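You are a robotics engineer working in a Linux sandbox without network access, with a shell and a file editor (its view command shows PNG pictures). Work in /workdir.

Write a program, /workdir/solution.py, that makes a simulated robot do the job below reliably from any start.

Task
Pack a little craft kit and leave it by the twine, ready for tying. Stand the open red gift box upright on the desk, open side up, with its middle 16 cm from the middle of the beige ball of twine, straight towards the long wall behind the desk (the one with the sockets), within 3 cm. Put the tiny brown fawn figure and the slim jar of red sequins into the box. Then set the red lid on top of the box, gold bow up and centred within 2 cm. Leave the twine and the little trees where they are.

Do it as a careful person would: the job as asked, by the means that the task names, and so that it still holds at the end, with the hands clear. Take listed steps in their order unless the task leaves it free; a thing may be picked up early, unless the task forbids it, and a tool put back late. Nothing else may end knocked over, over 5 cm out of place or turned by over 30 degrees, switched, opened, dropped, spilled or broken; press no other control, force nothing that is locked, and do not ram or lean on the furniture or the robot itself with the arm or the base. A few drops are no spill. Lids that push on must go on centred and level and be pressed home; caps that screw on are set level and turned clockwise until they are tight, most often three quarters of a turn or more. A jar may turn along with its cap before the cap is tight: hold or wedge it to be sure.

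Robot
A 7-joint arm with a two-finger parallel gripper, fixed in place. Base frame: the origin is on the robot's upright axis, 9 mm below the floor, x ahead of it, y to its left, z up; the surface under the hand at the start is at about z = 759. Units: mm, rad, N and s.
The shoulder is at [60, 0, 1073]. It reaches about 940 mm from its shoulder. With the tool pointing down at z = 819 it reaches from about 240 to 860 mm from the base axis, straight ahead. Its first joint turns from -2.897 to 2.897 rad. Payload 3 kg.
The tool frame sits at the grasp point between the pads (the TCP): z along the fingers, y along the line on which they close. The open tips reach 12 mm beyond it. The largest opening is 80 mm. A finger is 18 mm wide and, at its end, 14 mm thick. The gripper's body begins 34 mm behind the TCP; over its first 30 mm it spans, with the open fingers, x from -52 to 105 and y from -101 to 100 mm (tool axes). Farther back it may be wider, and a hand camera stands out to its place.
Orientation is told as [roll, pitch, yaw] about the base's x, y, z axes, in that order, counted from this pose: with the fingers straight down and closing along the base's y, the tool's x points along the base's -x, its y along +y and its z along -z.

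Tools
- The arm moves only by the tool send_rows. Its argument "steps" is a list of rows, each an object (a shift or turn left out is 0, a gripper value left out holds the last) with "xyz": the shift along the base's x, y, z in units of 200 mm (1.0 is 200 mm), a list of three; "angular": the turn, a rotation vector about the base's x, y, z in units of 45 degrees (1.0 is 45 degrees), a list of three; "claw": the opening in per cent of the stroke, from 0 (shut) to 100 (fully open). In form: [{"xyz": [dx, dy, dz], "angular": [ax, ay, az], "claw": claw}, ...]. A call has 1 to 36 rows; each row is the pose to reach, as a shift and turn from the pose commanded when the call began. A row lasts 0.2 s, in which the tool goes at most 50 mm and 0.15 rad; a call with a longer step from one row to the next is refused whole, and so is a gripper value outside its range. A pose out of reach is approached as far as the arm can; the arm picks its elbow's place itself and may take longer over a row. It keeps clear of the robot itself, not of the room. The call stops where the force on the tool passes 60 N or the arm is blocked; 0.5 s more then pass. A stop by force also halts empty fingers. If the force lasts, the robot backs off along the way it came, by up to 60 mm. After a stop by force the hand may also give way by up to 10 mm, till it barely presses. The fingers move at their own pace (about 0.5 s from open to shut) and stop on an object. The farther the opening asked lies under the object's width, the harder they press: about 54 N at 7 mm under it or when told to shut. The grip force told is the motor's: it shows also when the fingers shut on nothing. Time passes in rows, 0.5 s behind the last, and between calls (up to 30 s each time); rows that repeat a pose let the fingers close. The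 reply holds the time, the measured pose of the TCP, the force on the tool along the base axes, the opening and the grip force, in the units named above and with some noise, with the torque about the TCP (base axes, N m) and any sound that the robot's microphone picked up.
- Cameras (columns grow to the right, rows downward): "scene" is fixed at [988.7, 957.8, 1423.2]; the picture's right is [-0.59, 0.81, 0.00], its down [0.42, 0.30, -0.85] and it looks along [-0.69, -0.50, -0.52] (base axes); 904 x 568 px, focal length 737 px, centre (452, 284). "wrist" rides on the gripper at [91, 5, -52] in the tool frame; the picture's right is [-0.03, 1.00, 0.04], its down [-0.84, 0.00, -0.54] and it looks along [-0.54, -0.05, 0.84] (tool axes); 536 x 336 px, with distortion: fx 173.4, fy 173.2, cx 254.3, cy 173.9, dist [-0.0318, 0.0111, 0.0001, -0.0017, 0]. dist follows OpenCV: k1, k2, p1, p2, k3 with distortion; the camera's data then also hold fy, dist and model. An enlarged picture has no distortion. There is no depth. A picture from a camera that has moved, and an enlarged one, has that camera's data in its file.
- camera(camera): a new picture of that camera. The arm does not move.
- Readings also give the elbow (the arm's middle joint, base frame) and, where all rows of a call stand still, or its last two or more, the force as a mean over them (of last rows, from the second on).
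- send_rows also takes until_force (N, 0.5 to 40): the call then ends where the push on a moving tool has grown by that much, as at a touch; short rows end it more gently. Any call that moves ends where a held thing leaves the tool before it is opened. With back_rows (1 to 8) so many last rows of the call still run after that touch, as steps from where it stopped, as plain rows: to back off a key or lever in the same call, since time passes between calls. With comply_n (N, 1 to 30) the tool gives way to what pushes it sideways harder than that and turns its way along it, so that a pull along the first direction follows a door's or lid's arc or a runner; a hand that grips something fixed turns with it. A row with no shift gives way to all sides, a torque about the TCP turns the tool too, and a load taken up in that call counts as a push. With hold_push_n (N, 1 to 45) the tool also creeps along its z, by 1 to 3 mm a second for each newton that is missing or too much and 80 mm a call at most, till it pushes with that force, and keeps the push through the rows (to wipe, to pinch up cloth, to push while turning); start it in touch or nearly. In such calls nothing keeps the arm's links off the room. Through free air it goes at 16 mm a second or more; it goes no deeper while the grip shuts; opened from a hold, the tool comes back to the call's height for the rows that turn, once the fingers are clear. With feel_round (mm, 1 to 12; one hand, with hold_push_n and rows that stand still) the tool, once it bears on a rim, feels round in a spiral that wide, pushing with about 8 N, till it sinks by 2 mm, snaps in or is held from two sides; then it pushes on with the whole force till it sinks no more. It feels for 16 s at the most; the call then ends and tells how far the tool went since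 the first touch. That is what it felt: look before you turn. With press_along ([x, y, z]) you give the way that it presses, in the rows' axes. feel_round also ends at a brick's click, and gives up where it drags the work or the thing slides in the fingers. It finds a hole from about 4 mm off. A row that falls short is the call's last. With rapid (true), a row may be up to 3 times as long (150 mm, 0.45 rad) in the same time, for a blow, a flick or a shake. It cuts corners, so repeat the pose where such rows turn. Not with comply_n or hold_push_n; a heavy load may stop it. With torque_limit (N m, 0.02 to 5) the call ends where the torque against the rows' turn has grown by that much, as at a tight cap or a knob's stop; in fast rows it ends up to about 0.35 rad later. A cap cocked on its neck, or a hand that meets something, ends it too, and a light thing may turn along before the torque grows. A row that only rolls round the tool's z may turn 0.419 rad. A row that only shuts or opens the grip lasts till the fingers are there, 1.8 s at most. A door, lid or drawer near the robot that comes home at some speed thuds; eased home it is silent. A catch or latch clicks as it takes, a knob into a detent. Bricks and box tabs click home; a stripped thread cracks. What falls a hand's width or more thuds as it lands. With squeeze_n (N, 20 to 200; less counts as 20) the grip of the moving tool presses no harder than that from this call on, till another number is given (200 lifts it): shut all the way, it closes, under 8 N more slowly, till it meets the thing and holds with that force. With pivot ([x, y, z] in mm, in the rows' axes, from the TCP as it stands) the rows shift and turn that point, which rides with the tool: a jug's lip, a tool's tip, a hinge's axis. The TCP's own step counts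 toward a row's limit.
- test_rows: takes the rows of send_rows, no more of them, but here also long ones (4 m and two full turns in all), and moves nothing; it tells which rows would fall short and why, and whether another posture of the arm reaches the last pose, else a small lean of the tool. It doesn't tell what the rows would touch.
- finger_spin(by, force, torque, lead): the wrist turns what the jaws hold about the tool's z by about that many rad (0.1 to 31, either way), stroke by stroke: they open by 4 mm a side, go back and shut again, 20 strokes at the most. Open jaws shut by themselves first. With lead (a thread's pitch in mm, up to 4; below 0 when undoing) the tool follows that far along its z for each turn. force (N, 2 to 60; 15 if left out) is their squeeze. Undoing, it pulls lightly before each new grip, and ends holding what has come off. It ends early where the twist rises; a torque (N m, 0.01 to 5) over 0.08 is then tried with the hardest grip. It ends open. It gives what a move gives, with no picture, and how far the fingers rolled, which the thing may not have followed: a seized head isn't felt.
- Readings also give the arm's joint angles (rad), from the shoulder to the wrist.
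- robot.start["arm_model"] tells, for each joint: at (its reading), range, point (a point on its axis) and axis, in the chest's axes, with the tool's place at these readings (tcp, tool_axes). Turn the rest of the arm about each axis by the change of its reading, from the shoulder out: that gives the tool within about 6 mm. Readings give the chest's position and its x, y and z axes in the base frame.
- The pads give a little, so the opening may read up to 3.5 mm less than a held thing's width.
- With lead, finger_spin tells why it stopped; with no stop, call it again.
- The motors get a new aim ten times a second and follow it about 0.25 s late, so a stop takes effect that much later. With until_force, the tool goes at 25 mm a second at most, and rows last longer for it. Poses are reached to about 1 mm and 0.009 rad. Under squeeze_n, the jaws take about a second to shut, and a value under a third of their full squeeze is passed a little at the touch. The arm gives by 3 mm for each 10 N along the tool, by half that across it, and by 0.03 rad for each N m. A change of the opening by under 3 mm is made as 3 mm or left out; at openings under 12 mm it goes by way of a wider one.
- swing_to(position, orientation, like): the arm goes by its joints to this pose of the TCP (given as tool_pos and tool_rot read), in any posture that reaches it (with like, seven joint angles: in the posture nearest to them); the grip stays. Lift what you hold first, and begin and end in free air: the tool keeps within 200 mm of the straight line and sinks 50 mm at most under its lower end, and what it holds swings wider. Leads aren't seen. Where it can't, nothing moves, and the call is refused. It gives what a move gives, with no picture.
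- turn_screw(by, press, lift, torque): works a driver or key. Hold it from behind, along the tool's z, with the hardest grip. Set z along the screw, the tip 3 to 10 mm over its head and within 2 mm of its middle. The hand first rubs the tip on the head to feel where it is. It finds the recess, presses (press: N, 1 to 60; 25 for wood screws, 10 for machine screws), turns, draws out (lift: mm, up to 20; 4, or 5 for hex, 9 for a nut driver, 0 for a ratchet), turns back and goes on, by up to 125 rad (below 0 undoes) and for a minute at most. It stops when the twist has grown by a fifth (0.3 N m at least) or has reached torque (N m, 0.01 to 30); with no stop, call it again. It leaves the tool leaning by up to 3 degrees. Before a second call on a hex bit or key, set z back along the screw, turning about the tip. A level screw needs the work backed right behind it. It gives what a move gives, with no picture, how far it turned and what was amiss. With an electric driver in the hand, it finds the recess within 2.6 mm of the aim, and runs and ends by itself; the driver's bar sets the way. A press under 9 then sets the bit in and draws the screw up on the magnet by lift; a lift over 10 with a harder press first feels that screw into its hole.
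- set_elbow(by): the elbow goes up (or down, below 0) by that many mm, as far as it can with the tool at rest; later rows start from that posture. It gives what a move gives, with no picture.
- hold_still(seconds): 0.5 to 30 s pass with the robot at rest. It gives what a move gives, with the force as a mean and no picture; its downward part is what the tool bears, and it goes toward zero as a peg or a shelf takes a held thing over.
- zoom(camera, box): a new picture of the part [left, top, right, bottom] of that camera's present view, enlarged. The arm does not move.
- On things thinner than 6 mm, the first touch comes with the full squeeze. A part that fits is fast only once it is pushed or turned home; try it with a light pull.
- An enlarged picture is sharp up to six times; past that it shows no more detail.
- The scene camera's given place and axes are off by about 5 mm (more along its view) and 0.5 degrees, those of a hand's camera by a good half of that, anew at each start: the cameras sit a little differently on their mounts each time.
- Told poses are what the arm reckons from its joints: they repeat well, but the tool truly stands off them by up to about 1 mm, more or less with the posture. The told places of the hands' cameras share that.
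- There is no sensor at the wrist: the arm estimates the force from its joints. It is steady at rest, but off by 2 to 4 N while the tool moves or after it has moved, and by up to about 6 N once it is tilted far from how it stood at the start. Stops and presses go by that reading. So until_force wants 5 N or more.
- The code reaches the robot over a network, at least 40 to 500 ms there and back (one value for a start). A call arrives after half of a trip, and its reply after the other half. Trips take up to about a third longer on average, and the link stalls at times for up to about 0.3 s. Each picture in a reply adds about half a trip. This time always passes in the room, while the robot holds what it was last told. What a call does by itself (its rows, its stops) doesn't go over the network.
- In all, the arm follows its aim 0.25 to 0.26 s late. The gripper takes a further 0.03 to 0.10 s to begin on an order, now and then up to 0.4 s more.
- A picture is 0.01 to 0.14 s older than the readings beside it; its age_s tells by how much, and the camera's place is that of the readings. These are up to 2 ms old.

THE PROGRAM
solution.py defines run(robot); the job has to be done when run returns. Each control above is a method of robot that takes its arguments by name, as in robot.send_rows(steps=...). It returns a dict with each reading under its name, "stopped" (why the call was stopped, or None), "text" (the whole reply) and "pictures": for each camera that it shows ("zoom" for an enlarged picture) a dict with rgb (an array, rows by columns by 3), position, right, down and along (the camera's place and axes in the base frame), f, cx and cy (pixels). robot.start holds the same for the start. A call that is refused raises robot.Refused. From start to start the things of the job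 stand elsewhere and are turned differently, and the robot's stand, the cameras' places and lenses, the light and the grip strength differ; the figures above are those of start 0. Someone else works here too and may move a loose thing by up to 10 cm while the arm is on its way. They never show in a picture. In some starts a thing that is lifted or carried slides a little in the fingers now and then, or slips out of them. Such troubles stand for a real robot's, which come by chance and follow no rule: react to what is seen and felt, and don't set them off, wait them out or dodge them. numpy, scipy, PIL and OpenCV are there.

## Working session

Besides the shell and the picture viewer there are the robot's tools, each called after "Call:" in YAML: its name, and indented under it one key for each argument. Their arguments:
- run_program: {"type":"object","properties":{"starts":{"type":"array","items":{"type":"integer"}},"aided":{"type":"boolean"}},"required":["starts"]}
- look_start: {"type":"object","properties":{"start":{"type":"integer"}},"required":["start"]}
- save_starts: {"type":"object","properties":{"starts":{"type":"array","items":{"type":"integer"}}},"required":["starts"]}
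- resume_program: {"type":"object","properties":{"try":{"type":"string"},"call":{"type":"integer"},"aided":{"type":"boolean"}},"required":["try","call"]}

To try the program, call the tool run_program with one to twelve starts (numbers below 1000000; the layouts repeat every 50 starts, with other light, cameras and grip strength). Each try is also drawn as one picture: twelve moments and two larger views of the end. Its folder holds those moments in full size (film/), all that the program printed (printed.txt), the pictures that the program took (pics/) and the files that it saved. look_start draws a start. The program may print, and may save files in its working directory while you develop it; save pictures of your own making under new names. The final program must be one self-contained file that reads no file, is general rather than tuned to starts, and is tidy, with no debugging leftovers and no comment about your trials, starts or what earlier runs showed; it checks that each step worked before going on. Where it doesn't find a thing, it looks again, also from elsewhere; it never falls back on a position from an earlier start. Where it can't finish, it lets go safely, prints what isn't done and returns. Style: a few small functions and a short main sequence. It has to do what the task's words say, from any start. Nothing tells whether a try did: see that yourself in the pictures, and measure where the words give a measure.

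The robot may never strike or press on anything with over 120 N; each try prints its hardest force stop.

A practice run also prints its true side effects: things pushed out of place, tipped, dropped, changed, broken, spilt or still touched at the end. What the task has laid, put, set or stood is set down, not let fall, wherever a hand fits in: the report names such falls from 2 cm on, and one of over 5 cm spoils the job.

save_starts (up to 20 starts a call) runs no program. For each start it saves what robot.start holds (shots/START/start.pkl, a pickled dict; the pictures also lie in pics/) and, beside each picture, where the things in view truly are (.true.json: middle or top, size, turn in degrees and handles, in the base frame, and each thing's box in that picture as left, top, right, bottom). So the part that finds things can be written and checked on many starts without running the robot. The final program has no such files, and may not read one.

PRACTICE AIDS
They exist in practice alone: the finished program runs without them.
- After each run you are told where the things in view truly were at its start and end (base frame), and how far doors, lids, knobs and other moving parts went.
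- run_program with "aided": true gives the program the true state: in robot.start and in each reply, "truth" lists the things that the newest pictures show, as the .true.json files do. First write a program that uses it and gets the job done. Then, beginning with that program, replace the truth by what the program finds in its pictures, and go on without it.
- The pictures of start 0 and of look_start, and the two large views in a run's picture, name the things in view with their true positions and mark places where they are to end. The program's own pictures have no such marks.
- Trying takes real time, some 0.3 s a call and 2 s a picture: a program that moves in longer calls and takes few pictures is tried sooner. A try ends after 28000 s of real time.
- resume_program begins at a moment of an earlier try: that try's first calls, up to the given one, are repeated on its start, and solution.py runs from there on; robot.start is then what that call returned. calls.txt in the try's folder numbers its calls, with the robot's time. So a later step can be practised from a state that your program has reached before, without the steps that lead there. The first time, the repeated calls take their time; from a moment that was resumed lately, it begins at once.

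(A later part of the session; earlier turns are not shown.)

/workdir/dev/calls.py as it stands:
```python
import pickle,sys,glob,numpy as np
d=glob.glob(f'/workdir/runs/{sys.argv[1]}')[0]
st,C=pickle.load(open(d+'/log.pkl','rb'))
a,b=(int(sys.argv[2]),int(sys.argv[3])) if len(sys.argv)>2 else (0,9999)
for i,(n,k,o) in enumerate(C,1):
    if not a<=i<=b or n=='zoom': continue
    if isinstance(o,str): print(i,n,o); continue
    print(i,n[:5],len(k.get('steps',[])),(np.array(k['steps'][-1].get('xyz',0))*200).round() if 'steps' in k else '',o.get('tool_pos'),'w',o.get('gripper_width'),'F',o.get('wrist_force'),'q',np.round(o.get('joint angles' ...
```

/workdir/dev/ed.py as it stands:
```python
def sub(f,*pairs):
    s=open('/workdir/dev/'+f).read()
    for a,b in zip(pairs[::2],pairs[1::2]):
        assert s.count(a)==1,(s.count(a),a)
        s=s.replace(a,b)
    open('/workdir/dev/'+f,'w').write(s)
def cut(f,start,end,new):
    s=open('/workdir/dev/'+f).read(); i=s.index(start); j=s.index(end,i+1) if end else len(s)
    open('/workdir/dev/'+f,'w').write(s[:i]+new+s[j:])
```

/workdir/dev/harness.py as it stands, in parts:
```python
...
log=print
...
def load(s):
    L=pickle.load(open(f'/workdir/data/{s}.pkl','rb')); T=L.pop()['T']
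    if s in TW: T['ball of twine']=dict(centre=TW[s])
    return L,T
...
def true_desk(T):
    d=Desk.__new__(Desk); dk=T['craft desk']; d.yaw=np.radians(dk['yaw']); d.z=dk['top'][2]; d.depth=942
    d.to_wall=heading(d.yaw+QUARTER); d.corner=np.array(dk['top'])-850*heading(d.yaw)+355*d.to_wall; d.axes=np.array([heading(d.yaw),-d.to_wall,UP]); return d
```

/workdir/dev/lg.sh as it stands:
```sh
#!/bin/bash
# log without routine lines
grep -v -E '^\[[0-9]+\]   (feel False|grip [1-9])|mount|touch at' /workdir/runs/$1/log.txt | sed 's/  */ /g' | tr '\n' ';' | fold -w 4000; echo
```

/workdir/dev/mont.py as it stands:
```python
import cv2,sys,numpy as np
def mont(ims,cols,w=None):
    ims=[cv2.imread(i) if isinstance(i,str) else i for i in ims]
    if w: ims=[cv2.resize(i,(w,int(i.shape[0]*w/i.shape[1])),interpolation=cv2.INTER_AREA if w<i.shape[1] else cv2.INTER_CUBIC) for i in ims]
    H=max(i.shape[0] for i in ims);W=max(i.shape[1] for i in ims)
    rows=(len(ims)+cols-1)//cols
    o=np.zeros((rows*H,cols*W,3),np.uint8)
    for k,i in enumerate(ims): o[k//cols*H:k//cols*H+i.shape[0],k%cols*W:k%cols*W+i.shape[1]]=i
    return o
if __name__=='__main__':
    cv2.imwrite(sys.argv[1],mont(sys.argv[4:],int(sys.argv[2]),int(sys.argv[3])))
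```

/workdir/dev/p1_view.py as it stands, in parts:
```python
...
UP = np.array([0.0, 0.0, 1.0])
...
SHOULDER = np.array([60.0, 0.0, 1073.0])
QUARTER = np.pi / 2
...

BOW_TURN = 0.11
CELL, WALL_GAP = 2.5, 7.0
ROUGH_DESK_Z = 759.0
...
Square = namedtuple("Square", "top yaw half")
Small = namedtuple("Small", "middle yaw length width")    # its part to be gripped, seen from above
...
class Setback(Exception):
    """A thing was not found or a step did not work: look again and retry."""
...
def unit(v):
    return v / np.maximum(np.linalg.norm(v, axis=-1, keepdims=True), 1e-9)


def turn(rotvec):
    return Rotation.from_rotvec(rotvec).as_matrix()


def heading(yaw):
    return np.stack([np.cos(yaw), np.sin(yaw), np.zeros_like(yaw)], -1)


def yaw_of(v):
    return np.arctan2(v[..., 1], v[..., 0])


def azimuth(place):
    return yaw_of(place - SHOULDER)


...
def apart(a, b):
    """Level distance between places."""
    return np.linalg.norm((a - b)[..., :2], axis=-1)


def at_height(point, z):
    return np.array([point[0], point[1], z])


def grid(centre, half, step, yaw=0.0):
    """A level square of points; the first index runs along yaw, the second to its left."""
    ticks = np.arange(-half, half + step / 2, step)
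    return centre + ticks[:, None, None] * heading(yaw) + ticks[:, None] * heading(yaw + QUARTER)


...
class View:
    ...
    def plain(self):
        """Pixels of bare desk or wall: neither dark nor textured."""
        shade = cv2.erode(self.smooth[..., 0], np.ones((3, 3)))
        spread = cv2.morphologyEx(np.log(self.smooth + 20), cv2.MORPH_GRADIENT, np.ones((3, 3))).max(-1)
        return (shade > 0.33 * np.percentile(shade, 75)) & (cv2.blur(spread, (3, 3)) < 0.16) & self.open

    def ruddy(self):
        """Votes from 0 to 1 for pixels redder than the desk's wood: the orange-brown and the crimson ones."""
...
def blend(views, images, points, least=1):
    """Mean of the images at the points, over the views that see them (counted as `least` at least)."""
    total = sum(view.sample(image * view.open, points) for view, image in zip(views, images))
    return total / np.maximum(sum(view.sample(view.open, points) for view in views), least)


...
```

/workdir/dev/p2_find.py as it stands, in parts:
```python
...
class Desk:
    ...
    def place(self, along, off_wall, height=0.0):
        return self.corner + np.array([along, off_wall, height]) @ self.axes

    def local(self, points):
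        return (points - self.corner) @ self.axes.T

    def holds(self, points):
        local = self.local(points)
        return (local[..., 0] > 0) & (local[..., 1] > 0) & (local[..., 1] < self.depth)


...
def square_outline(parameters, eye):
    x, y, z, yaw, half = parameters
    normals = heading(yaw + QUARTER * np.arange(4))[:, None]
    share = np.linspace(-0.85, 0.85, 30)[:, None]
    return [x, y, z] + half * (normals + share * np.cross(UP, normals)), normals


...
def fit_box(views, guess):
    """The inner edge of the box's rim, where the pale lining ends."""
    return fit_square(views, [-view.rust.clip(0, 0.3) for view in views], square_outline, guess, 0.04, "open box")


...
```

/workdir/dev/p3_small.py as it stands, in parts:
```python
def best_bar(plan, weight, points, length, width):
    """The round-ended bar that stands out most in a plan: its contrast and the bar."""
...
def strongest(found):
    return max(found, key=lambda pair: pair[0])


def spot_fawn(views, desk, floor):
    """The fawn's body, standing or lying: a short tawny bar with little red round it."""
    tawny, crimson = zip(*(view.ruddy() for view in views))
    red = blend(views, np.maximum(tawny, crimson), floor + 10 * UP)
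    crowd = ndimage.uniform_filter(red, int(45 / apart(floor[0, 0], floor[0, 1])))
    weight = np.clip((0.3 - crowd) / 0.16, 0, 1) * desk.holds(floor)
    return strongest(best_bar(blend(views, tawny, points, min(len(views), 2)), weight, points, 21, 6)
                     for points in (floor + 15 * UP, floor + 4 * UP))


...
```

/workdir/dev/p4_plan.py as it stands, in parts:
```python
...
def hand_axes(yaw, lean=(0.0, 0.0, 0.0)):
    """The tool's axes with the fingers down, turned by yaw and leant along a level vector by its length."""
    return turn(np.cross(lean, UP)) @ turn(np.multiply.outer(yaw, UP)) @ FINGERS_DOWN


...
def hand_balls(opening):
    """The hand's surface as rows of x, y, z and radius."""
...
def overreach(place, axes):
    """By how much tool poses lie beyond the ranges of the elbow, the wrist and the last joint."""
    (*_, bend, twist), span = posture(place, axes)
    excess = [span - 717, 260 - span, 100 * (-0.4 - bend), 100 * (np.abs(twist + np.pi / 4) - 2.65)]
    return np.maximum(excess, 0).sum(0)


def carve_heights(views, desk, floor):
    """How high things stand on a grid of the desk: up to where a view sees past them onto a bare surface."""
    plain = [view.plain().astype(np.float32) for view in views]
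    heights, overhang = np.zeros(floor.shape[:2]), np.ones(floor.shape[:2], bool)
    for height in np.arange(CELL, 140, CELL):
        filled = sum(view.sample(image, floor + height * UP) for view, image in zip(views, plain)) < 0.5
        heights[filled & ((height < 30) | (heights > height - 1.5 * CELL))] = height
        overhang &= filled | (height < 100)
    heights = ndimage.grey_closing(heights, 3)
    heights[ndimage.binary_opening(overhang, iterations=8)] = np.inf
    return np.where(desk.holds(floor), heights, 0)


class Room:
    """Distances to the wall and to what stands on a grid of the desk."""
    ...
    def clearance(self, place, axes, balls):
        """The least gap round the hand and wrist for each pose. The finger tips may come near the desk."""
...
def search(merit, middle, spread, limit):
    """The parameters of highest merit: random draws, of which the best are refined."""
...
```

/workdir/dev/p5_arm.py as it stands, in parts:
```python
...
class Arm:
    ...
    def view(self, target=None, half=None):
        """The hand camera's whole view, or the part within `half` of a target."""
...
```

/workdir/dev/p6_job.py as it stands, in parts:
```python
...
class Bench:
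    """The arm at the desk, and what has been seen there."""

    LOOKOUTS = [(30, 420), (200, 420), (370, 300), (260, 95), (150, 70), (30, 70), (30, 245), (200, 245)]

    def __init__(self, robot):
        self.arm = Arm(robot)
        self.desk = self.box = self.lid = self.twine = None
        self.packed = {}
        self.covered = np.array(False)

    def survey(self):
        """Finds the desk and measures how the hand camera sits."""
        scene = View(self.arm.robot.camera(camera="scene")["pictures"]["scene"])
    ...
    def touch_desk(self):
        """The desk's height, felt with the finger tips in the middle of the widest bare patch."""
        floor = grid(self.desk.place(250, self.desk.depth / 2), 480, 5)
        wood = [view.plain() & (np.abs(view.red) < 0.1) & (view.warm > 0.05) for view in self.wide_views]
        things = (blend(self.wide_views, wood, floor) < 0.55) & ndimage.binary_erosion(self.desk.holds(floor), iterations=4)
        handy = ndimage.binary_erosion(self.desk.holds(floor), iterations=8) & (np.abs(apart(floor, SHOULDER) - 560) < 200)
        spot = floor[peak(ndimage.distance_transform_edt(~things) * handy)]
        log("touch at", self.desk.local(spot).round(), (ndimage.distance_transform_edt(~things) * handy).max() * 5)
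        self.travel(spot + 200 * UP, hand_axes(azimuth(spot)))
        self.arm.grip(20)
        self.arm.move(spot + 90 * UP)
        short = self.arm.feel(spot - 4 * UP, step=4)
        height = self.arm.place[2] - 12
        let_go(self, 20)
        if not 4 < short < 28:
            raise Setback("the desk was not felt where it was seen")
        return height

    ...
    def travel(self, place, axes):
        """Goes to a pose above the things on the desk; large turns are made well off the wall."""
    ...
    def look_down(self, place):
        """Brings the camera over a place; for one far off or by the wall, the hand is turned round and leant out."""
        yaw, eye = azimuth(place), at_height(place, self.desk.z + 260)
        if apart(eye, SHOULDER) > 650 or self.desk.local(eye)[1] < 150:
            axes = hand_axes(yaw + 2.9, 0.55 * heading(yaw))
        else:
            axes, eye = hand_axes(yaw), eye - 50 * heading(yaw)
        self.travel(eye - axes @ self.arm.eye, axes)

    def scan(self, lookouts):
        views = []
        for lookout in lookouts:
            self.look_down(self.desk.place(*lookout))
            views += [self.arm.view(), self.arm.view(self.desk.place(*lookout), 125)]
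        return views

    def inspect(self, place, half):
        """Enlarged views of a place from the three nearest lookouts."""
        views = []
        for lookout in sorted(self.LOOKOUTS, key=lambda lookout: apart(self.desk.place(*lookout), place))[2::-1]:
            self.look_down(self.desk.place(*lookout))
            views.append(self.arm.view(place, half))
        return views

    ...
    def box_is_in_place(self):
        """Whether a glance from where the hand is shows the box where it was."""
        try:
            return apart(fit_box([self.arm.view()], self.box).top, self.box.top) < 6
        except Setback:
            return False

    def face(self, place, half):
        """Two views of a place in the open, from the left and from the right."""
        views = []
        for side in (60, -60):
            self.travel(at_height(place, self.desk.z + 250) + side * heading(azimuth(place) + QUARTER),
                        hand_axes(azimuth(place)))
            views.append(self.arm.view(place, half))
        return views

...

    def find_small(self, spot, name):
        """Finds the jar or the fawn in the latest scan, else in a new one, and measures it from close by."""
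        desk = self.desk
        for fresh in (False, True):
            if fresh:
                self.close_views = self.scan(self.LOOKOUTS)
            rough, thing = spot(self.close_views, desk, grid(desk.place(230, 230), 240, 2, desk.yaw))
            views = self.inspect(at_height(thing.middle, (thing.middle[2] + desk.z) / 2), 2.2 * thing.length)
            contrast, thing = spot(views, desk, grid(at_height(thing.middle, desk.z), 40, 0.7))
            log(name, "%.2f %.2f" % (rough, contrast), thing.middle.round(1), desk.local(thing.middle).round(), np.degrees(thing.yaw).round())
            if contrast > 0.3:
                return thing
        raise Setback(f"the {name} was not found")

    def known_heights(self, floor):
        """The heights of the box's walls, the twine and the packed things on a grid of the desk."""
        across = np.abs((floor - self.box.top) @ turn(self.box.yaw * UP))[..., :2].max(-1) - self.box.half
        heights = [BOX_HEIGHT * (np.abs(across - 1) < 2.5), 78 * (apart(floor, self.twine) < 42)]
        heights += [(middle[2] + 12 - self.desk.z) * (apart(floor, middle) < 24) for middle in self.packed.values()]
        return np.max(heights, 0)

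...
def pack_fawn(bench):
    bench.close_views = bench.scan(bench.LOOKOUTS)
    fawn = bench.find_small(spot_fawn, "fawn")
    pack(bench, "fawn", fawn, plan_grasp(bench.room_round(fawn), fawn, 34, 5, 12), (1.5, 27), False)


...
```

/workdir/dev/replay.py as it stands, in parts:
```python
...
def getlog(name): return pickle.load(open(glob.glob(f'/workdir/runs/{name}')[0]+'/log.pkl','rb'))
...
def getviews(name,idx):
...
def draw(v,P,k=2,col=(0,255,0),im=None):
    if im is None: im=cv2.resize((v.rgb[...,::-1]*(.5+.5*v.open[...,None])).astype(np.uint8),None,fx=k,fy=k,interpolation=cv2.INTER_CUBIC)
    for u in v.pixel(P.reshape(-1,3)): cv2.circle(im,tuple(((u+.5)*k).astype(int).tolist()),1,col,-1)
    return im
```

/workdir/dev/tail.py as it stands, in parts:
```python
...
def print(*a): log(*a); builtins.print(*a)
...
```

```bash
cd /workdir/dev; for s in 8 13 14 15; do echo == $s; ./lg.sh 022_start$s | cut -c1-1250; done; python3 calls.py 022_start14 | grep -B4 'left the'; python3 calls.py 022_start15 50 85 | cut -c1-130 | grep -v ' 2 0 '
```

```text
== 8
[49] feel True [ 0.4 -0.1 18. ];[56] twine [510. 465.5 828.2];[60] box [262.5 411.6 852.6] 74.8;[65] grip 0 3.0;[69] feel True [ 0.6 -0.4 6. ];[77] box [396.5 577.2 853.4] 44.6;[84] jar 0.51 0.83 [ 82.5 871.3 829.7] [299. 96. 75.] 0.0;[84] grasp gap 11.8 mid [-0. 0. 3.] lean 23 roll 0.01 along 0.98;[92] grip 0 27.6;[93] release rise [4.2] z [-0.29 0.27 -0.92] [ 7. -37. -25.];[100] box [396.5 577. 853.9] 44.5;[100] release rise [4.2] z [-0.29 0.27 -0.92] [ 6. -36. -25.];[103] feel True [-0.3 -0.3 4.8];[112] gain [222 0];[149] fawn 0.36 0.62 [ 35.4 902.8 769.7] [287. 40. 15.] 69.0;[149] grasp gap -7.5 mid [-6. -3. 12.] lean 42 roll 0.11 along 0.46;[149] Setback: the hand has no room to take the fawn.;[189] fawn 0.37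 0.63 [ 35.4 903.5 769.7] [288. 40. 15.] 69.0;[189] grasp gap -6.4 mid [-6. -4. 13.] lean 42 roll 0.10 along 0.48;[189] Setback: the hand has no room to take the fawn.;[229] fawn 0.38 0.64 [ 35.4 902.8 769.7] [287. 40. 15.] 69.0;[229] grasp gap -7.6 mid [-7. -2. 12.] lean 41 roll 0.11 along 0.46;[229] Setback: the hand has no room to take the fawn.;[269] fawn 0.36 0.63 [ 35.4 902.8 769.7] [287. 40. 15.] 69.0;[269] grasp gap -7.7 mid [-6. -3. 12.] lean 42 roll 0.10 along 0.48;[269] Setback: the hand has no room to take the
== 13
[49] feel True [ 0.3 0.1 17.8];[56] twine [612.6 506.5 809. ];[60] box [416.6 407.3 840.9] 51.5;[65] grip 0 3.1;[69] feel True [0.1 1.5 7.2];[77] box [504.1 623.6 840. ] 42.5;[84] jar 0.53 0.76 [106.6 859.8 818. ] [295. 85. 75.] 0.0;[84] grasp gap 12.2 mid [0. 0. 3.] lean 21 roll 0.00 along 0.93;[92] grip 0 27.5;[93] release rise [2.1] z [-0.24 0.26 -0.93] [ -8. -38. -25.];[100] box [503.7 623.2 841.4] 42.5;[100] release rise [2.1] z [-0.24 0.26 -0.93] [ 6. -37. -26.];[103] feel True [1. 0.4 4.1];[112] gain [286 0];[150] fawn 0.47 0.58 [148.7 898.8 758. ] [353. 84. 15.] 34.0;[150] grasp gap -15.3 mid [ 5. 2. 10.] lean 47 roll -0.01 along 0.84;[150] Setback: the hand has no room to take the fawn.;[191] fawn 0.48 0.59 [148.7 898.8 758. ] [353. 84. 15.] 34.0;[191] grasp gap -14.7 mid [ 4. 3. 10.] lean 44 roll -0.03 along 0.84;[191] Setback: the hand has no room to take the fawn.;[232] fawn 0.47 0.56 [148.7 898.1 758. ] [352. 84. 15.] 34.0;[232] grasp gap -17.9 mid [2. 1. 9.] lean 42 roll -0.04 along 0.83;[232] Setback: the hand has no room to take the fawn.;[273] fawn 0.47 0.59 [149.4 898.8 758. ] [353. 84. 15.] 34.0;[273] grasp gap -15.5 mid [ 5. 2. 10.] lean 45 roll -0.03 along 0.83;[273] Setback: the hand has no room to take the f
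== 14
[49] feel True [ 0.6 0.1 17.4];[56] twine [551.4 516.3 817. ];[60] box [344.4 404.5 848. ] 32.9;[65] grip 0 3.0;[69] feel True [-0.5 0.4 6.9];[77] box [442.2 633.7 847.6] 42.5;[84] jar 0.58 0.85 [ 45.2 848. 824.5] [291. 88. 75.] 0.0;[84] grasp gap 12.7 mid [1. 0. 3.] lean 18 roll 0.02 along 1.00;[92] grip 0 27.7;[93] release rise [0.7] z [ 0.21 0.22 -0.95] [-37. -7. -27.];[101] box [442. 633.8 848.1] 42.5;[101] release rise [0.7] z [ 0.21 0.22 -0.95] [-37. -7. -28.];[103] feel True [-0.3 0. 4.8];[112] gain [144 184];[150] fawn 0.47 0.62 [101.1 891.3 764.5] [361. 94. 15.] 160.0;[150] grasp gap 3.5 mid [1. 0. 9.] lean 38 roll 0.03 along 0.98;[157] grip 0 17.5;[158] release rise [44.1] z [ 0. 0. -1.] [ 0. 0. -41.];[167] box [442.1 633.9 847.6] 42.5;[167] release rise [44.1] z [-0. -0. -1.] [ -0. -0. -41.];[168] Setback: a thing slipped out of the fingers.;[206] fawn 0.11 0.10 [157.6 845.5 764.5] [372. 165. 15.] 0.0;[243] fawn 0.10 0.09 [164.7 846.1 753.5] [378. 170. 4.] 166.0;[243] Setback: the fawn was not found.;[283] fawn 0.11 0.10 [157.6 845.5 764.5] [372. 165. 15.] 0.0;[320] fawn 0.09 0.08 [157.6 845.5 764.5] [372. 165. 15.] 0.0;[320] Setback: the fawn was not found.;[360] fawn 0.11 0.09 [157.6 845.5 764.5] [372. 165. 15.] 0.0;[
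== 15
[49] feel True [ 0.4 0.4 19.1];[55] refind the arm did not get where it should;[64] Setback: the arm did not get where it should.;[68] refind the arm did not get where it should;[77] Setback: the arm did not get where it should.;[81] refind the arm did not get where it should;[90] Setback: the arm did not get where it should.;[94] refind the arm did not get where it should;[104] twine [571.9 612.9 816.8];[108] box [342.7 500.9 839.5] 51.2;[113] grip 0 3.0;[117] feel True [0.2 0.1 6.2];[122] swing refused;[123] Setback: it found no way there; nothing moved.;[127] swing refused;[128] Setback: it found no way there; nothing moved.;[131] Not done: stand the box by the twine; put the jar into the box; put the fawn into the box; set the lid on the box.;
161 send_ 2 [  1.  -0. -39.] [442.6, 633.3, 940.6] w 17.5 F [-0.9, 0.7, -0.7] q [1.0, 0.7, 0.0, 1.3, -0.0, 1.1, -3.2] 
163 send_ 2 [ 0.  0. 39.] [442.4, 633.2, 979.5] w 17.5 F [0.8, -0.9, -1.3] q [1.0, 0.7, 0.0, 1.3, -0.0, 1.2, -3.2] 
164 swing 0  [391.2, 664.6, 999.4] w 15.8 F [-0.1, -0.1, 0.2] q [1.1, 0.7, -0.0, 1.2, 0.0, 1.2, 0.1] 
166 send_ 4 [102. -62.   0.] [492.5, 603.9, 999.9] w 15.8 F [-1.1, 1.4, -0.1] q [1.0, 0.7, -0.1, 1.2, 0.0, 1.2, -0.1] 
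168 swing 0  [490.4, 605.4, 999.5] w 0.0 F [-0.3, -1.6, -0.6] q [1.0, 0.7, -0.0, 1.2, 0.0, 1.2, -0.2] the held thing left the tool; the commanded pose i
51 send_ 9 [  0.   0. 165.] [455.0, 135.0, 920.0] w 20.0 F [-0.3, -0.3, -0.1] q [0.3, -0.1, 0.0, 2.7, 0.0, 0.6, -0.0] 
53 send_ 18 [ 73. 518.  72.] [526.4, 645.1, 990.4] w 80.0 F [0.7, -1.2, -0.8] q [0.9, 1.2, 0.2, 0.4, -0.2, 1.6, 0.1] 
55 send_ 4 [ 94. -69.   1.] [580.4, 603.5, 991.1] w 80.0 F [1.9, -2.3, -0.3] q [0.8, 1.1, 0.2, 0.5, -0.2, 1.5, 0.0] 
56 send_ 17 [-164. -422.  228.] [416.5, 180.7, 1218.8] w 80.0 F [0.6, -0.5, 0.7] q [0.2, -0.5, 0.2, 2.2, 0.1, 1.5, -0.1] 
58 send_ 6 [-115.  138.    0.] [300.6, 319.1, 1218.9] w 80.0 F [1.4, -1.8, 0.6] q [0.4, -0.5, 0.4, 2.2, 0.2, 1.5, -0.2] 
60 send_ 6 [-161.   73.    0.] [139.1, 392.4, 1219.4] w 80.0 F [2.5, -1.7, -0.6] q [0.6, -0.6, 0.5, 2.2, 0.3, 1.5, -0.3] 
62 send_ 18 [ 389.  263. -228.] [521.4, 648.6, 995.1] w 80.0 F [-0.3, -1.3, -0.5] q [0.8, 1.1, 0.4, 0.5, -0.4, 1.5, 0.1] 
64 send_ 5 [ 99. -70.  -3.] [568.9, 612.3, 993.3] w 80.0 F [-0.2, -2.2, 0.5] q [0.8, 1.2, 0.4, 0.4, -0.3, 1.6, 0.0] 
66 send_ 1 [0. 0. 0.] [569.0, 612.3, 993.3] w 80.0 F [-0.2, -2.2, 0.6] q [0.8, 1.2, 0.4, 0.4, -0.3, 1.6, 0.0] 
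68 send_ 2 [-41.  41.  -1.] [554.5, 624.7, 992.6] w 80.0 F [0.9, -0.7, 0.3] q [0.8, 1.2, 0.4, 0.4, -0.3, 1.6, 0.1] 
69 send_ 18 [-138. -443.  226.] [416.0, 181.3, 1218.6] w 80.0 F [2.0, 0.2, -1.2] q [0.1, -0.5, 0.3, 2.2, 0.1, 1.5, -0.1] 
71 send_ 6 [-114.  137.    0.] [302.8, 318.1, 1219.3] w 80.0 F [-1.0, -0.9, -0.5] q [0.4, -0.6, 0.4, 2.2, 0.2, 1.5, -0.2] 
73 send_ 6 [-164.   74.   -0.] [138.7, 391.8, 1218.8] w 80.0 F [1.3, -1.4, 0.0] q [0.6, -0.6, 0.6, 2.2, 0.3, 1.5, -0.3] 
75 send_ 18 [ 390.  264. -227.] [521.5, 649.3, 995.5] w 80.0 F [0.0, -1.0, -1.0] q [0.8, 1.1, 0.4, 0.5, -0.4, 1.5, 0.1] 
77 send_ 5 [ 99. -71.  -4.] [568.6, 612.8, 993.5] w 80.0 F [1.5, -0.9, 1.1] q [0.8, 1.2, 0.4, 0.4, -0.4, 1.6, 0.1] 
79 send_ 1 [0. 0. 0.] [568.6, 612.9, 993.5] w 80.0 F [1.8, -2.5, 1.1] q [0.8, 1.2, 0.4, 0.4, -0.4, 1.6, 0.1] 
81 send_ 2 [-40.  40.  -2.] [547.7, 630.3, 991.4] w 80.0 F [0.2, -1.5, 0.6] q [0.8, 1.1, 0.3, 0.5, -0.3, 1.5, 0.1] 
82 send_ 18 [-131. -449.  228.] [416.3, 181.4, 1219.7] w 80.0 F [0.8, -1.2, 1.1] q [0.3, -0.5, 0.1, 2.2, 0.1, 1.5, -0.1] 
84 send_ 6 [-114.  137.   -1.] [301.9, 319.8, 1219.0] w 80.0 F [0.2, 1.0, -2.4] q [0.5, -0.5, 0.3, 2.2, 0.2, 1.5, -0.2] 
```

```bash
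cd /workdir/dev; cat >> replay.py <<'E'

def scene(name,s,last):
    """desk, views (wide + latest scan before call `last`) of a recorded run"""
    st,C=getlog(name); L,T=load(s%50); d=true_desk(T)
    z=[i for i,c in enumerate(C,1) if c[0]=='zoom' and i<=last]
    return d,T,getviews(name,z[:5]+z[-19:-3]),getviews(name,z[-3:])
def hmap(H,k=3): return cv2.resize(cv2.applyColorMap((H*2).clip(0,255).astype(np.uint8),cv2.COLORMAP_TURBO),None,fx=k,fy=k,interpolation=0)
E
cat > t4.py <<'E'
from replay import *
ims=[]
for name,s,last in(('022_start8',8,149),('022_start13',13,150)):
    d,T,W,I=scene(name,s,last)
    F=grid(d.place(290,130),160,CELL,d.yaw); H=carve_heights(W,d,F)
    ims.append(np.ascontiguousarray(np.rot90(hmap(H))))
    ims+= [W[5+7].rgb[...,::-1].copy(),W[5+5].rgb[...,::-1].copy()]
cv2.imwrite('/tmp/a.png',mont(ims,3))
E
python3 t4.py
```

```text
(no output)
```

View /tmp/a.png

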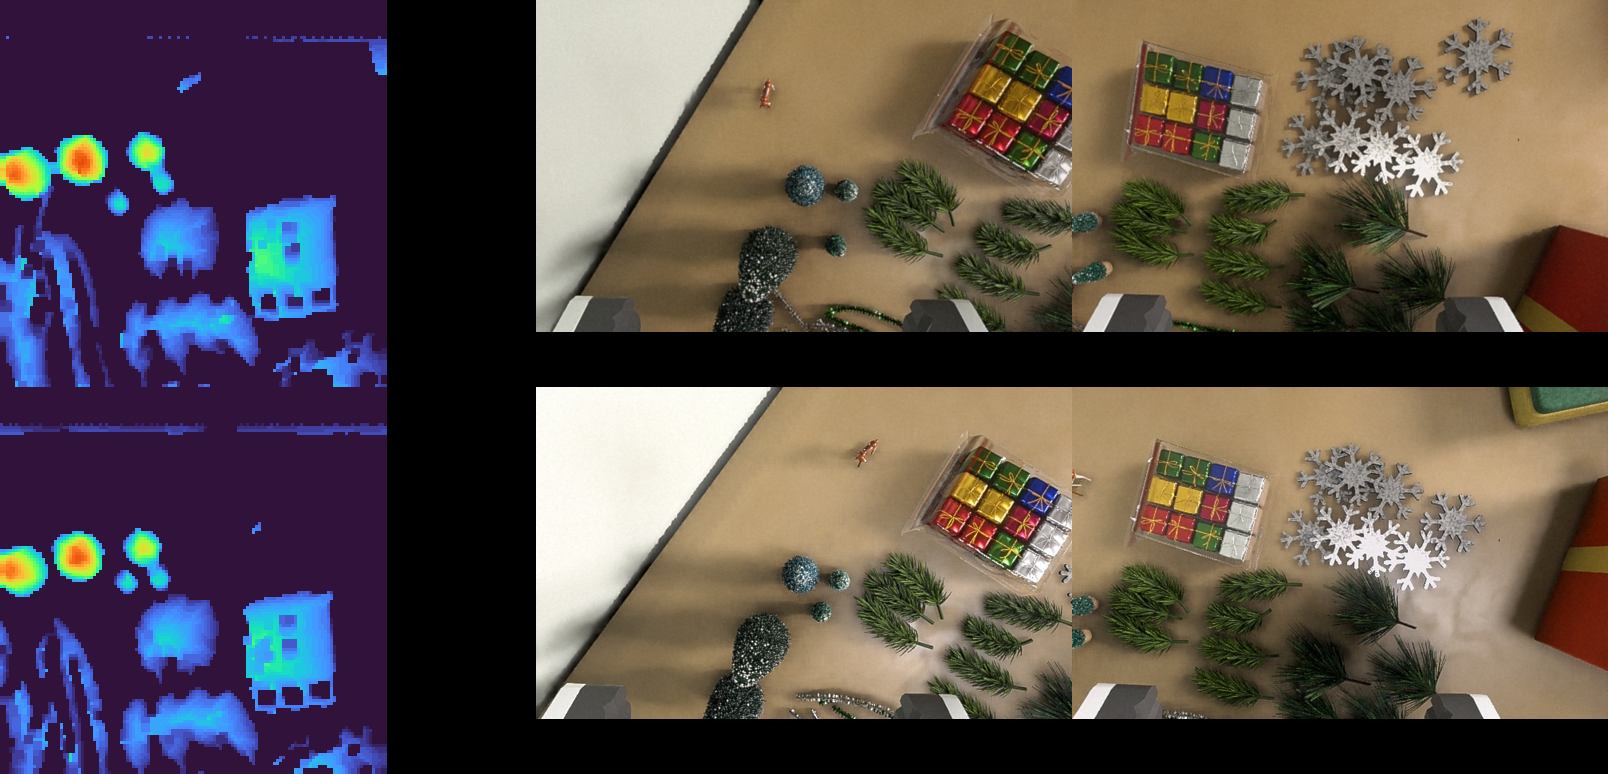

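```bash
cd /workdir/dev; cat > t4.py <<'E'
from replay import *
s=int(sys.argv[1]); name,last={8:('022_start8',149),13:('022_start13',150)}[s]
d,T,W,I=scene(name,s,last)
c=np.array(T['fawn figurine']['centre'])
F=grid(d.place(290,90),200,CELL); H=carve_heights(W,d,F); H[apart(F,c)<22]=0
room=Room(d,F,H); balls=hand_balls(34); rng=np.random.default_rng(0)
print('   ',*['%7d'%a for a in range(225,380,25)])
for off in range(30,140,20):
    o=[]
    for al in range(225,380,25):
        m=d.place(al,off,15)
        def f(ch):
            ax=hand_axes(ch[:,0],np.c_[ch[:,1:3],0*ch[:,0]]); p=m-ax[:,:,2]*8
            return room.clearance(p,ax,balls)-3*overreach(p,ax)
        ch=rng.uniform([-3.2,-.9,-.2],[3.2,.9,.9],(1500,3)); b=ch[np.argsort(-f(ch))[:8]]
        for sc in np.geomspace(.2,.03,6):
            ch=np.concatenate([b[None],rng.normal(b,sc,(20,8,3))]); b=ch[f(np.concatenate(ch)).reshape(-1,8).argmax(0),np.arange(8)]
        o.append('%3d/%3d'%(f(b).max(),apart(m,SHOULDER)))
    print('%3d'%off,*o)
for n,t in T.items():
    if 'tree' in n or 'pack' in n or 'tray' in n: print(n,d.local(np.array(t['centre'])).round(),t.get('size'))
E
(OMP_NUM_THREADS=1 python3 t4.py 8 > /tmp/o8 & OMP_NUM_THREADS=1 python3 t4.py 13 >/tmp/o13; wait); cat /tmp/o8; head -7 /tmp/o13
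```

```text
        225     250     275     300     325     350     375
 30  -1/865  -3/881 -14/898 -62/915 -107/932 -154/950 -213/968
 50   0/849   0/866  -3/883 -17/900 -64/918 -114/936 -166/954
 70  -3/834  -5/851  -6/868  -3/886 -25/904 -76/922 -121/941
 90  -5/820  -3/837  -4/854  -2/872  -5/891 -33/909 -85/928
110  -5/805  -3/822  -5/840   2/859   3/877  -6/896 -50/915
130  -2/791  -5/808   2/827  -2/845   3/864  -7/883 -21/903
frosted bottle-brush tree [197. 101.  51.] [39.0, 39.0, 104.0]
blue bottle-brush tree [250.  95.  39.] [28.0, 28.0, 79.0]
leaning frosted bottle-brush tree [151. 112.  50.] [39.0, 40.0, 101.0]
mini teal bottle-brush tree [264. 121.  21.] [16.0, 16.0, 42.0]
tall green bottle-brush tree [100. 128.  53.] [44.0, 44.0, 107.0]
        225     250     275     300     325     350     375
 30   3/857   2/873  -5/889 -47/906 -92/923 -146/941 -196/959
 50   6/841   6/858   4/874  -7/892 -51/909 -99/927 -151/945
 70   3/826   1/843  -2/860   2/877  -9/895 -57/913 -107/931
 90  -3/811  -4/828  -5/845   2/863  -2/881 -17/899 -68/918
110  -5/796  -5/814  -2/831   5/849   5/868   1/886 -32/905
130  -2/782  -3/799  -2/817  -2/836   6/854  -7/873  -7/892
```

```bash
cd /workdir/dev; python3 - <<'E'
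from harness import *
seen={}
for s in range(20):
    L,T=load(s); d=true_desk(T)
    for n,t in T.items():
        if n not in seen and 'centre' in t and not any(k in n for k in('pom','tree','box','twine','fawn','jar')): seen[n]=1; print(s,n,d.local(np.array(t['centre'])).round(),t.get('size'),end='; ')
E
sed -i 's/^room=Room/H[d.local(F)[...,1]>137]=np.minimum(H,np.where(d.local(F)[...,0]>325,23,np.where(d.local(F)[...,0]>235,15,200)))[d.local(F)[...,1]>137]\nroom=Room/; $d' t4.py; sed -i '$d' t4.py; (OMP_NUM_THREADS=1 python3 t4.py 8 > /tmp/o8 & OMP_NUM_THREADS=1 python3 t4.py 13 >/tmp/o13; wait); echo; tail -4 /tmp/o8; tail -4 /tmp/o13
```

```text
0 pine pick [263. 379.  16.] [61.0, 79.0, 35.0]; 0 fir sprig [255. 181.   8.] [27.0, 72.0, 16.0]; 0 mini gift parcel [347. 162.  10.] [20.0, 20.0, 19.0]; 0 glitter snowflake [388. 298.   3.] [51.0, 46.0, 2.0]; 0 berry zip bag [ 86. 251.   3.] None; 0 wired craft berry [ 88. 273.   5.] [27.0, 9.0, 9.0]; 0 tinsel pipe cleaner [194. 289.   2.] None; 0 white glue pot [591. 556.  23.] [90.0, 88.0, 46.0]; 3 sponge [580. 409.  16.] None; 13 small wood slice [753. 810.   6.] [92.0, 92.0, 11.0]; 
 70  -3/834  -5/851  -6/868  -2/886 -24/904 -75/922 -121/941
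 90  -3/820  -3/837  -5/854  -1/872  -2/891 -31/909 -82/928
110  -5/805  -3/822  -5/840   2/859   4/877  -5/896 -50/915
130  -2/791  -5/808   2/827   2/845   3/864  -6/883 -21/903
 70   3/826   1/843  -2/860   3/877  -8/895 -55/913 -106/931
 90  -3/811  -4/828  -5/845   6/863   6/881 -16/899 -64/918
110  -5/796  -2/814  -2/831   6/849   8/868   2/886 -31/905
130  -2/782  -3/799  -2/817  -2/836   8/854   2/873  -7/892
```

```bash
cd /workdir/dev; cat > t5.py <<'E'
from replay import *
ims=[]
for name,rng,top,yaw in(('022_start8',range(94,97),[396.5,577.2,853.4],44.6),('022_start13',range(94,97),[504.1,623.6,840],42.5),('022_start14',range(94,98),[442.2,633.7,847.6],42.5),('022_start14',range(160,164),[442.2,633.7,847.6],42.5)):
    v=getviews(name,rng)[0]; b=Square(np.array(top),np.radians(yaw),64)
    ims.append(draw(v,square_outline([*b.top,b.yaw,64],0)[0],1))
    try: print(fit_box([v],b).top-b.top)
    except Setback as e: print(e)
cv2.imwrite('/tmp/a.png',mont(ims,4,400))
E
python3 t5.py
```

```text
the open box was not found
the open box was not found
the open box was not found
the open box was not found
```

View /tmp/a.png

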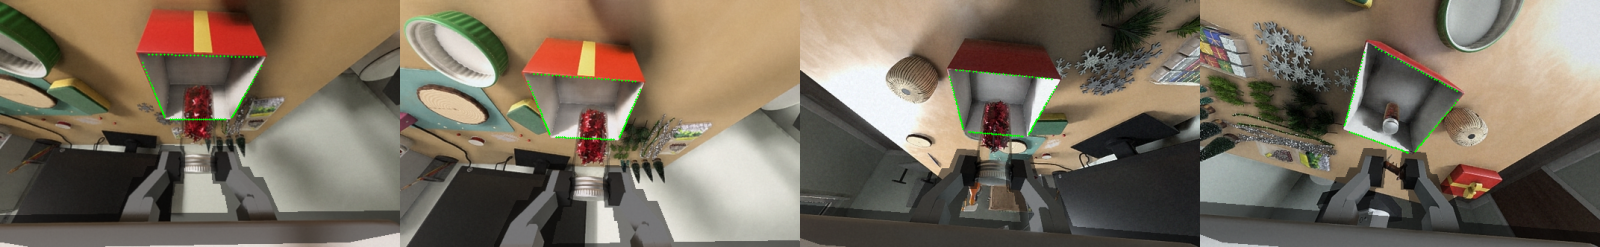

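```bash
cd /workdir/dev; cat > /tmp/e.py <<'E'
from ed import *
sub('p1_view.py','''def grid(''','''def in_range(place, near, far):
    """The place, shifted towards or away from the shoulder till its level distance lies in a range."""
    distance = apart(place, SHOULDER)
    return place + (np.clip(distance, near, far) - distance) * heading(azimuth(place))


def grid(''',
'''"""Pixels of bare desk or wall: neither dark nor textured."""''','''"""Pixels of bare desk or wall: neither dark nor red nor textured."""''',
'''        return (shade > 0.33 * np.percentile(shade, 75)) & (cv2.blur(spread, (3, 3)) < 0.16) & self.open
''','''        even = cv2.blur(spread, (3, 3)) < 0.16
        return even & (shade > 0.33 * np.percentile(shade, 75)) & (self.red < 0.1) & self.open
''',
'BOW_TURN = 0.11\n','JAR_WIDTH, JAR_HEIGHT = 29.0, 79.0\nFAWN_LENGTH, FAWN_WIDTH = 21.0, 6.0\nBOW_TURN = 0.11\n')
cut('p3_small.py','def spot_fawn',None,'''def spot_fawn(views, floor, allowed):
    """The fawn's body, lying, standing or on top of something: a short tawny bar with little red round it."""
    tawny, crimson = zip(*(view.ruddy() for view in views))
    red = blend(views, np.maximum(tawny, crimson), floor + 10 * UP)
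    crowd = ndimage.uniform_filter(red, int(45 / apart(floor[0, 0], floor[0, 1])))
    weight = np.clip((0.3 - crowd) / 0.16, 0, 1) * allowed
    return strongest(best_bar(blend(views, tawny, points, 2), weight, points, FAWN_LENGTH, FAWN_WIDTH)
                     for points in (floor + height * UP for height in (4, 15, 25)))


def spot_jar(views, floor, allowed):
    """The jar's cap: a grey disc over a column of crimson."""
    crimson = [view.ruddy()[1] for view in views]
    step = apart(floor[0, 0], floor[0, 1])
    column = np.min([ndimage.gaussian_filter(blend(views, crimson, floor + height * UP), 6 / step) for height in (12, 40)], 0)
    grey = blend(views, [np.clip(1.5 - np.abs(view.warm) / 0.07, 0, 1) for view in views], floor + 75 * UP)
    return best_bar(grey, np.clip(column / 0.3, 0, 1) * allowed, floor + 75 * UP, JAR_WIDTH, JAR_WIDTH)
''')
sub('p4_plan.py','return np.where(desk.holds(floor), heights, 0)','return np.where(desk.holds(floor + 6 * desk.to_wall), heights, 0)')
open('p4_plan.py','a').write('''

def roomy_spot(room, thing, opening):
    """A place, a short free way from the thing, where the hand would have room to take it."""
    balls = hand_balls(opening)

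    def merit(choices):
        yaw, lean_x, lean_y, x, y = choices.T
        axes, shift = hand_axes(yaw, np.c_[lean_x, lean_y, 0 * yaw]), np.c_[x, y, 0 * x]
        place = (thing.middle + shift - 4 * axes[..., 2]) * [1, 1, 0] + (room.desk.z + 17) * UP
        way = room.distance(thing.middle + np.linspace(0.3, 1, 6)[:, None, None] * shift).min(0)
        return (np.minimum(room.clearance(place, axes, balls), 12) - 3 * overreach(place, axes)
                + np.minimum(way, 16) - 0.03 * np.hypot(x, y) - 8 * (1 + axes[:, 2, 2]))

    best = search(merit, np.zeros(5), [0.25, 0.15, 0.15, 15, 15], [7, 0.9, 0.9, 110, 110])[0]
    log("roomy", room.desk.local(thing.middle + [*best[3:], 0]).round(), merit(best[None]).round(1) - 16)
    return thing.middle + [*best[3:], 0]


def plan_stroke(room, thing, goal, foot, up):
    """The first and last place and the axes of a stroke that pushes a thing towards a goal with the jar's foot.

    The middle of that foot and the jar's axis are given in the tool frame.
    """
    rim = foot + turn(np.outer(np.arange(0, 2 * np.pi, 0.2), up)) @ (JAR_WIDTH / 2 * unit(np.cross(up, [0, 1, 0])))
    shaft = [[*(foot + height * up), JAR_WIDTH / 2] for height in (15, 30, 45)]
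    balls = np.vstack([hand_balls(JAR_WIDTH), np.c_[rim, np.zeros(len(rim))], shaft])

    def poses(choices):
        yaw, lean_x, lean_y, course, behind, length = choices.T
        axes, way = hand_axes(yaw, np.c_[lean_x, lean_y, 0 * yaw]), heading(course)
        rims = rim @ axes.transpose(0, 2, 1)
        place = (thing.middle - axes @ foot) * [1, 1, 0] + np.outer(room.desk.z + 1.5 - rims[..., 2].min(1), UP)
        front = rims[np.arange(len(rims)), np.einsum("nki,ni->nk", rims, way).argmax(1), 2] - rims[..., 2].min(1)
        return place - behind[:, None] * way, place + (length[:, None] - 22) * way, axes, front

    def merit(choices):
        first, last, axes, front = poses(choices)
        pushed = thing.middle + choices[:, 5:] * heading(choices[:, 3])
        gap = np.min([room.clearance(first, axes, balls), room.clearance(last, axes, balls), room.distance(pushed) - 10], 0)
        merit.dbg = gap, overreach(first, axes), front
        return (2 * np.minimum(gap, 6) - 3 * overreach(first, axes) - 0.25 * apart(pushed, goal)
                - 1.5 * np.maximum(front, 1.5) + 20 * (axes @ up)[:, 2] + 0.4 * choices[:, 4])

    best = search(merit, [0, 0, 0, yaw_of(goal - thing.middle), 28, 40], [0.25, 0.15, 0.15, 0.25, 3, 10], [7, 1, 1, 1.4, 6, 20])
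    first, last, axes, _ = poses(best)
    log("stroke", best[0].round(2), merit(best).round(1), np.round(merit.dbg, 1).ravel(), "tilt", np.degrees(np.arccos((axes @ up)[0, 2])).round(), "to", room.desk.local(thing.middle + best[0, 5] * heading(best[0, 3])).round())
    if room.clearance(first, axes, balls)[0] - 3 * overreach(first, axes)[0] < -1:
        raise Setback("there is no room to push the fawn")
    return first[0], last[0], axes[0]
''')
cut('p6_job.py','    def find_small','    def known_heights','''    def find_small(self, spot, name):
        """Scans for the jar or the fawn, first by the wall, then farther out, and measures it from close by."""
        desk = self.desk
        floor = grid(desk.place(300, desk.depth / 2), desk.depth / 2 + 8, 2, desk.yaw)
        allowed = (desk.local(floor)[..., 0] > 0) & (apart(floor, SHOULDER) < 960) & (apart(floor, self.box.top) > 60)
        self.close_views = []
        for lookouts in (self.LOOKOUTS, self.FARTHER):
            self.close_views += self.scan(lookouts)
            for _ in range(2):
                rough, thing = spot(self.close_views, floor, allowed)
                views = self.inspect(at_height(thing.middle, (thing.middle[2] + desk.z) / 2), 30 + thing.length)
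                contrast, thing = spot(views, grid(at_height(thing.middle, desk.z), 25 + thing.length / 2, 0.7), True)
                log(name, "%.2f %.2f" % (rough, contrast), thing.middle.round(1), desk.local(thing.middle).round(), np.degrees(thing.yaw).round())
                if contrast > 0.3:
                    return thing
                allowed &= apart(floor, thing.middle) > 45
        raise Setback(f"the {name} was not found")

''')
sub('p6_job.py','''(30, 245), (200, 245)]
''','''(30, 245), (200, 245)]
    FARTHER = [(30, 630), (30, 840), (200, 840), (200, 630), (390, 840), (390, 660), (390, 480)]
''','''        yaw, eye = azimuth(place), at_height(place, self.desk.z + 260)
''','''        yaw, eye = azimuth(place), at_height(in_range(place, 310, 900), self.desk.z + 260)
''','''        """Enlarged views of a place from the three nearest lookouts."""
''','''        """Enlarged views of a place; near the wall, from the three nearest lookouts."""
        if self.desk.local(place)[1] > 280:
            return self.face(place, half)
''','''            self.travel(at_height(place, self.desk.z + 250) + side * heading(azimuth(place) + QUARTER),
                        hand_axes(azimuth(place)))
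''','''            stand = in_range(place, 340, 760) + side * heading(azimuth(place) + QUARTER)
            self.travel(at_height(stand, self.desk.z + 250), hand_axes(azimuth(place)))
''','fit_box([self.arm.view()], self.box)','fit_box([self.arm.view(self.box.top, 100)], self.box)',
'view.plain() & (np.abs(view.red) < 0.1) & (view.warm > 0.05)','view.plain() & (view.warm > 0.05)',
'''    bench.close_views = bench.scan(bench.LOOKOUTS)
''','')
E
PYTHONPATH=$PYTHONPATH:. python3 /tmp/e.py; cat > t4.py <<'E'
from replay import *
s=int(sys.argv[1]); name,last={8:('022_start8',149),13:('022_start13',150)}[s]
d,T,W,I=scene(name,s,last)
c=np.array(T['fawn figurine']['centre'])
F=grid(d.place(290,90),200,CELL); H=carve_heights(W,d,F); H[apart(F,c)<22]=0
room=Room(d,F,H)
for pos in ([(287,40),(284,31),(300,80)] if s==8 else [(353,84),(327,10),(370,50)]):
  th=Small(d.place(*pos,15),0,21,6); t=time.time(); g=roomy_spot(room,th,34)
  for lean in(-.4,-.6):
    up=-np.array([-np.sin(-lean),0,np.cos(lean)])
    try: plan_stroke(room,th,g,-72*up+[0,0,3],up)
    except Setback as e: print(e)
  print(time.time()-t)
E
(OMP_NUM_THREADS=1 python3 t4.py 8 > /tmp/o8 & OMP_NUM_THREADS=1 python3 t4.py 13 >/tmp/o13; wait); cat /tmp/o8 /tmp/o13; python3 - <<'E'
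from harness import *
print(UP@hand_axes(np.pi,0.4*heading(0.)))
E
```

```text
roomy [158.  53.  15.] [3.3]
stroke [-1.58 -0.26  0.75 -2.04 34.   45.4 ] [16.8] [6.1 0.  3.7] tilt 25.0 to [244.  54.  15.]
stroke [-1.61 -0.23  0.83 -2.31 33.52 32.11] [13.3] [6.1 0.  4.4] tilt 19.0 to [255.  41.  15.]
9.584341049194336
roomy [156.  56.  15.] [3.]
stroke [ 6.94 -0.43  0.5  -1.98 27.69 46.68] [9.4] [3.5 0.  1.4] tilt 43.0 to [241.  48.  15.]
stroke [ 4.51 -0.3   0.89 -1.83 28.6  56.51] [7.9] [2.5 0.  4.2] tilt 28.0 to [235.  59.  15.]
9.491604089736938
roomy [312. 127.  15.] [1.5]
stroke [-1.58 -0.18  0.53 -0.55 33.94 48.53] [42.7] [6.7 0.  0. ] tilt 13.0 to [311. 127.  15.]
stroke [-1.54 -0.23  0.62 -0.54 34.   48.76] [42.9] [8.9 0.  0.4] tilt 11.0 to [312. 127.  15.]
9.188928842544556
roomy [312. 115.  15.] [5.4]
stroke [-1.91  0.11  0.84 -1.75 34.   51.42] [41.2] [8.8 0.  0.2] tilt 26.0 to [312. 115.  15.]
stroke [-2.12  0.29  0.97 -1.75 33.01 51.54] [40.9] [6.1 0.  0.2] tilt 26.0 to [312. 116.  15.]
9.398478031158447
roomy [312. 116.  15.] [3.7]
stroke [ 3.71 -0.2   0.71  0.42 27.61 24.2 ] [-13.3] [-2.5  0.   5.3] tilt 41.0 to [350.  17.  15.]
there is no room to push the fawn
stroke [ 4.25 -0.22  0.9   0.42 25.06 20.  ] [-11.1] [-3.1  0.   3.6] tilt 33.0 to [346.  16.  15.]
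there is no room to push the fawn
9.270087242126465
roomy [310. 117.  15.] [4.3]
stroke [-1.84 -0.16  0.98 -0.17 34.   25.85] [12.8] [7.1 0.  4.3] tilt 37.0 to [386.  70.  15.]
stroke [ 1.38 -0.05  0.68 -1.41 22.45 57.07] [0.2] [2.5 2.4 2.6] tilt 73.0 to [339.  98.  15.]
there is no room to push the fawn
9.649549007415771
[ 0.39 -0.   -0.92]
```

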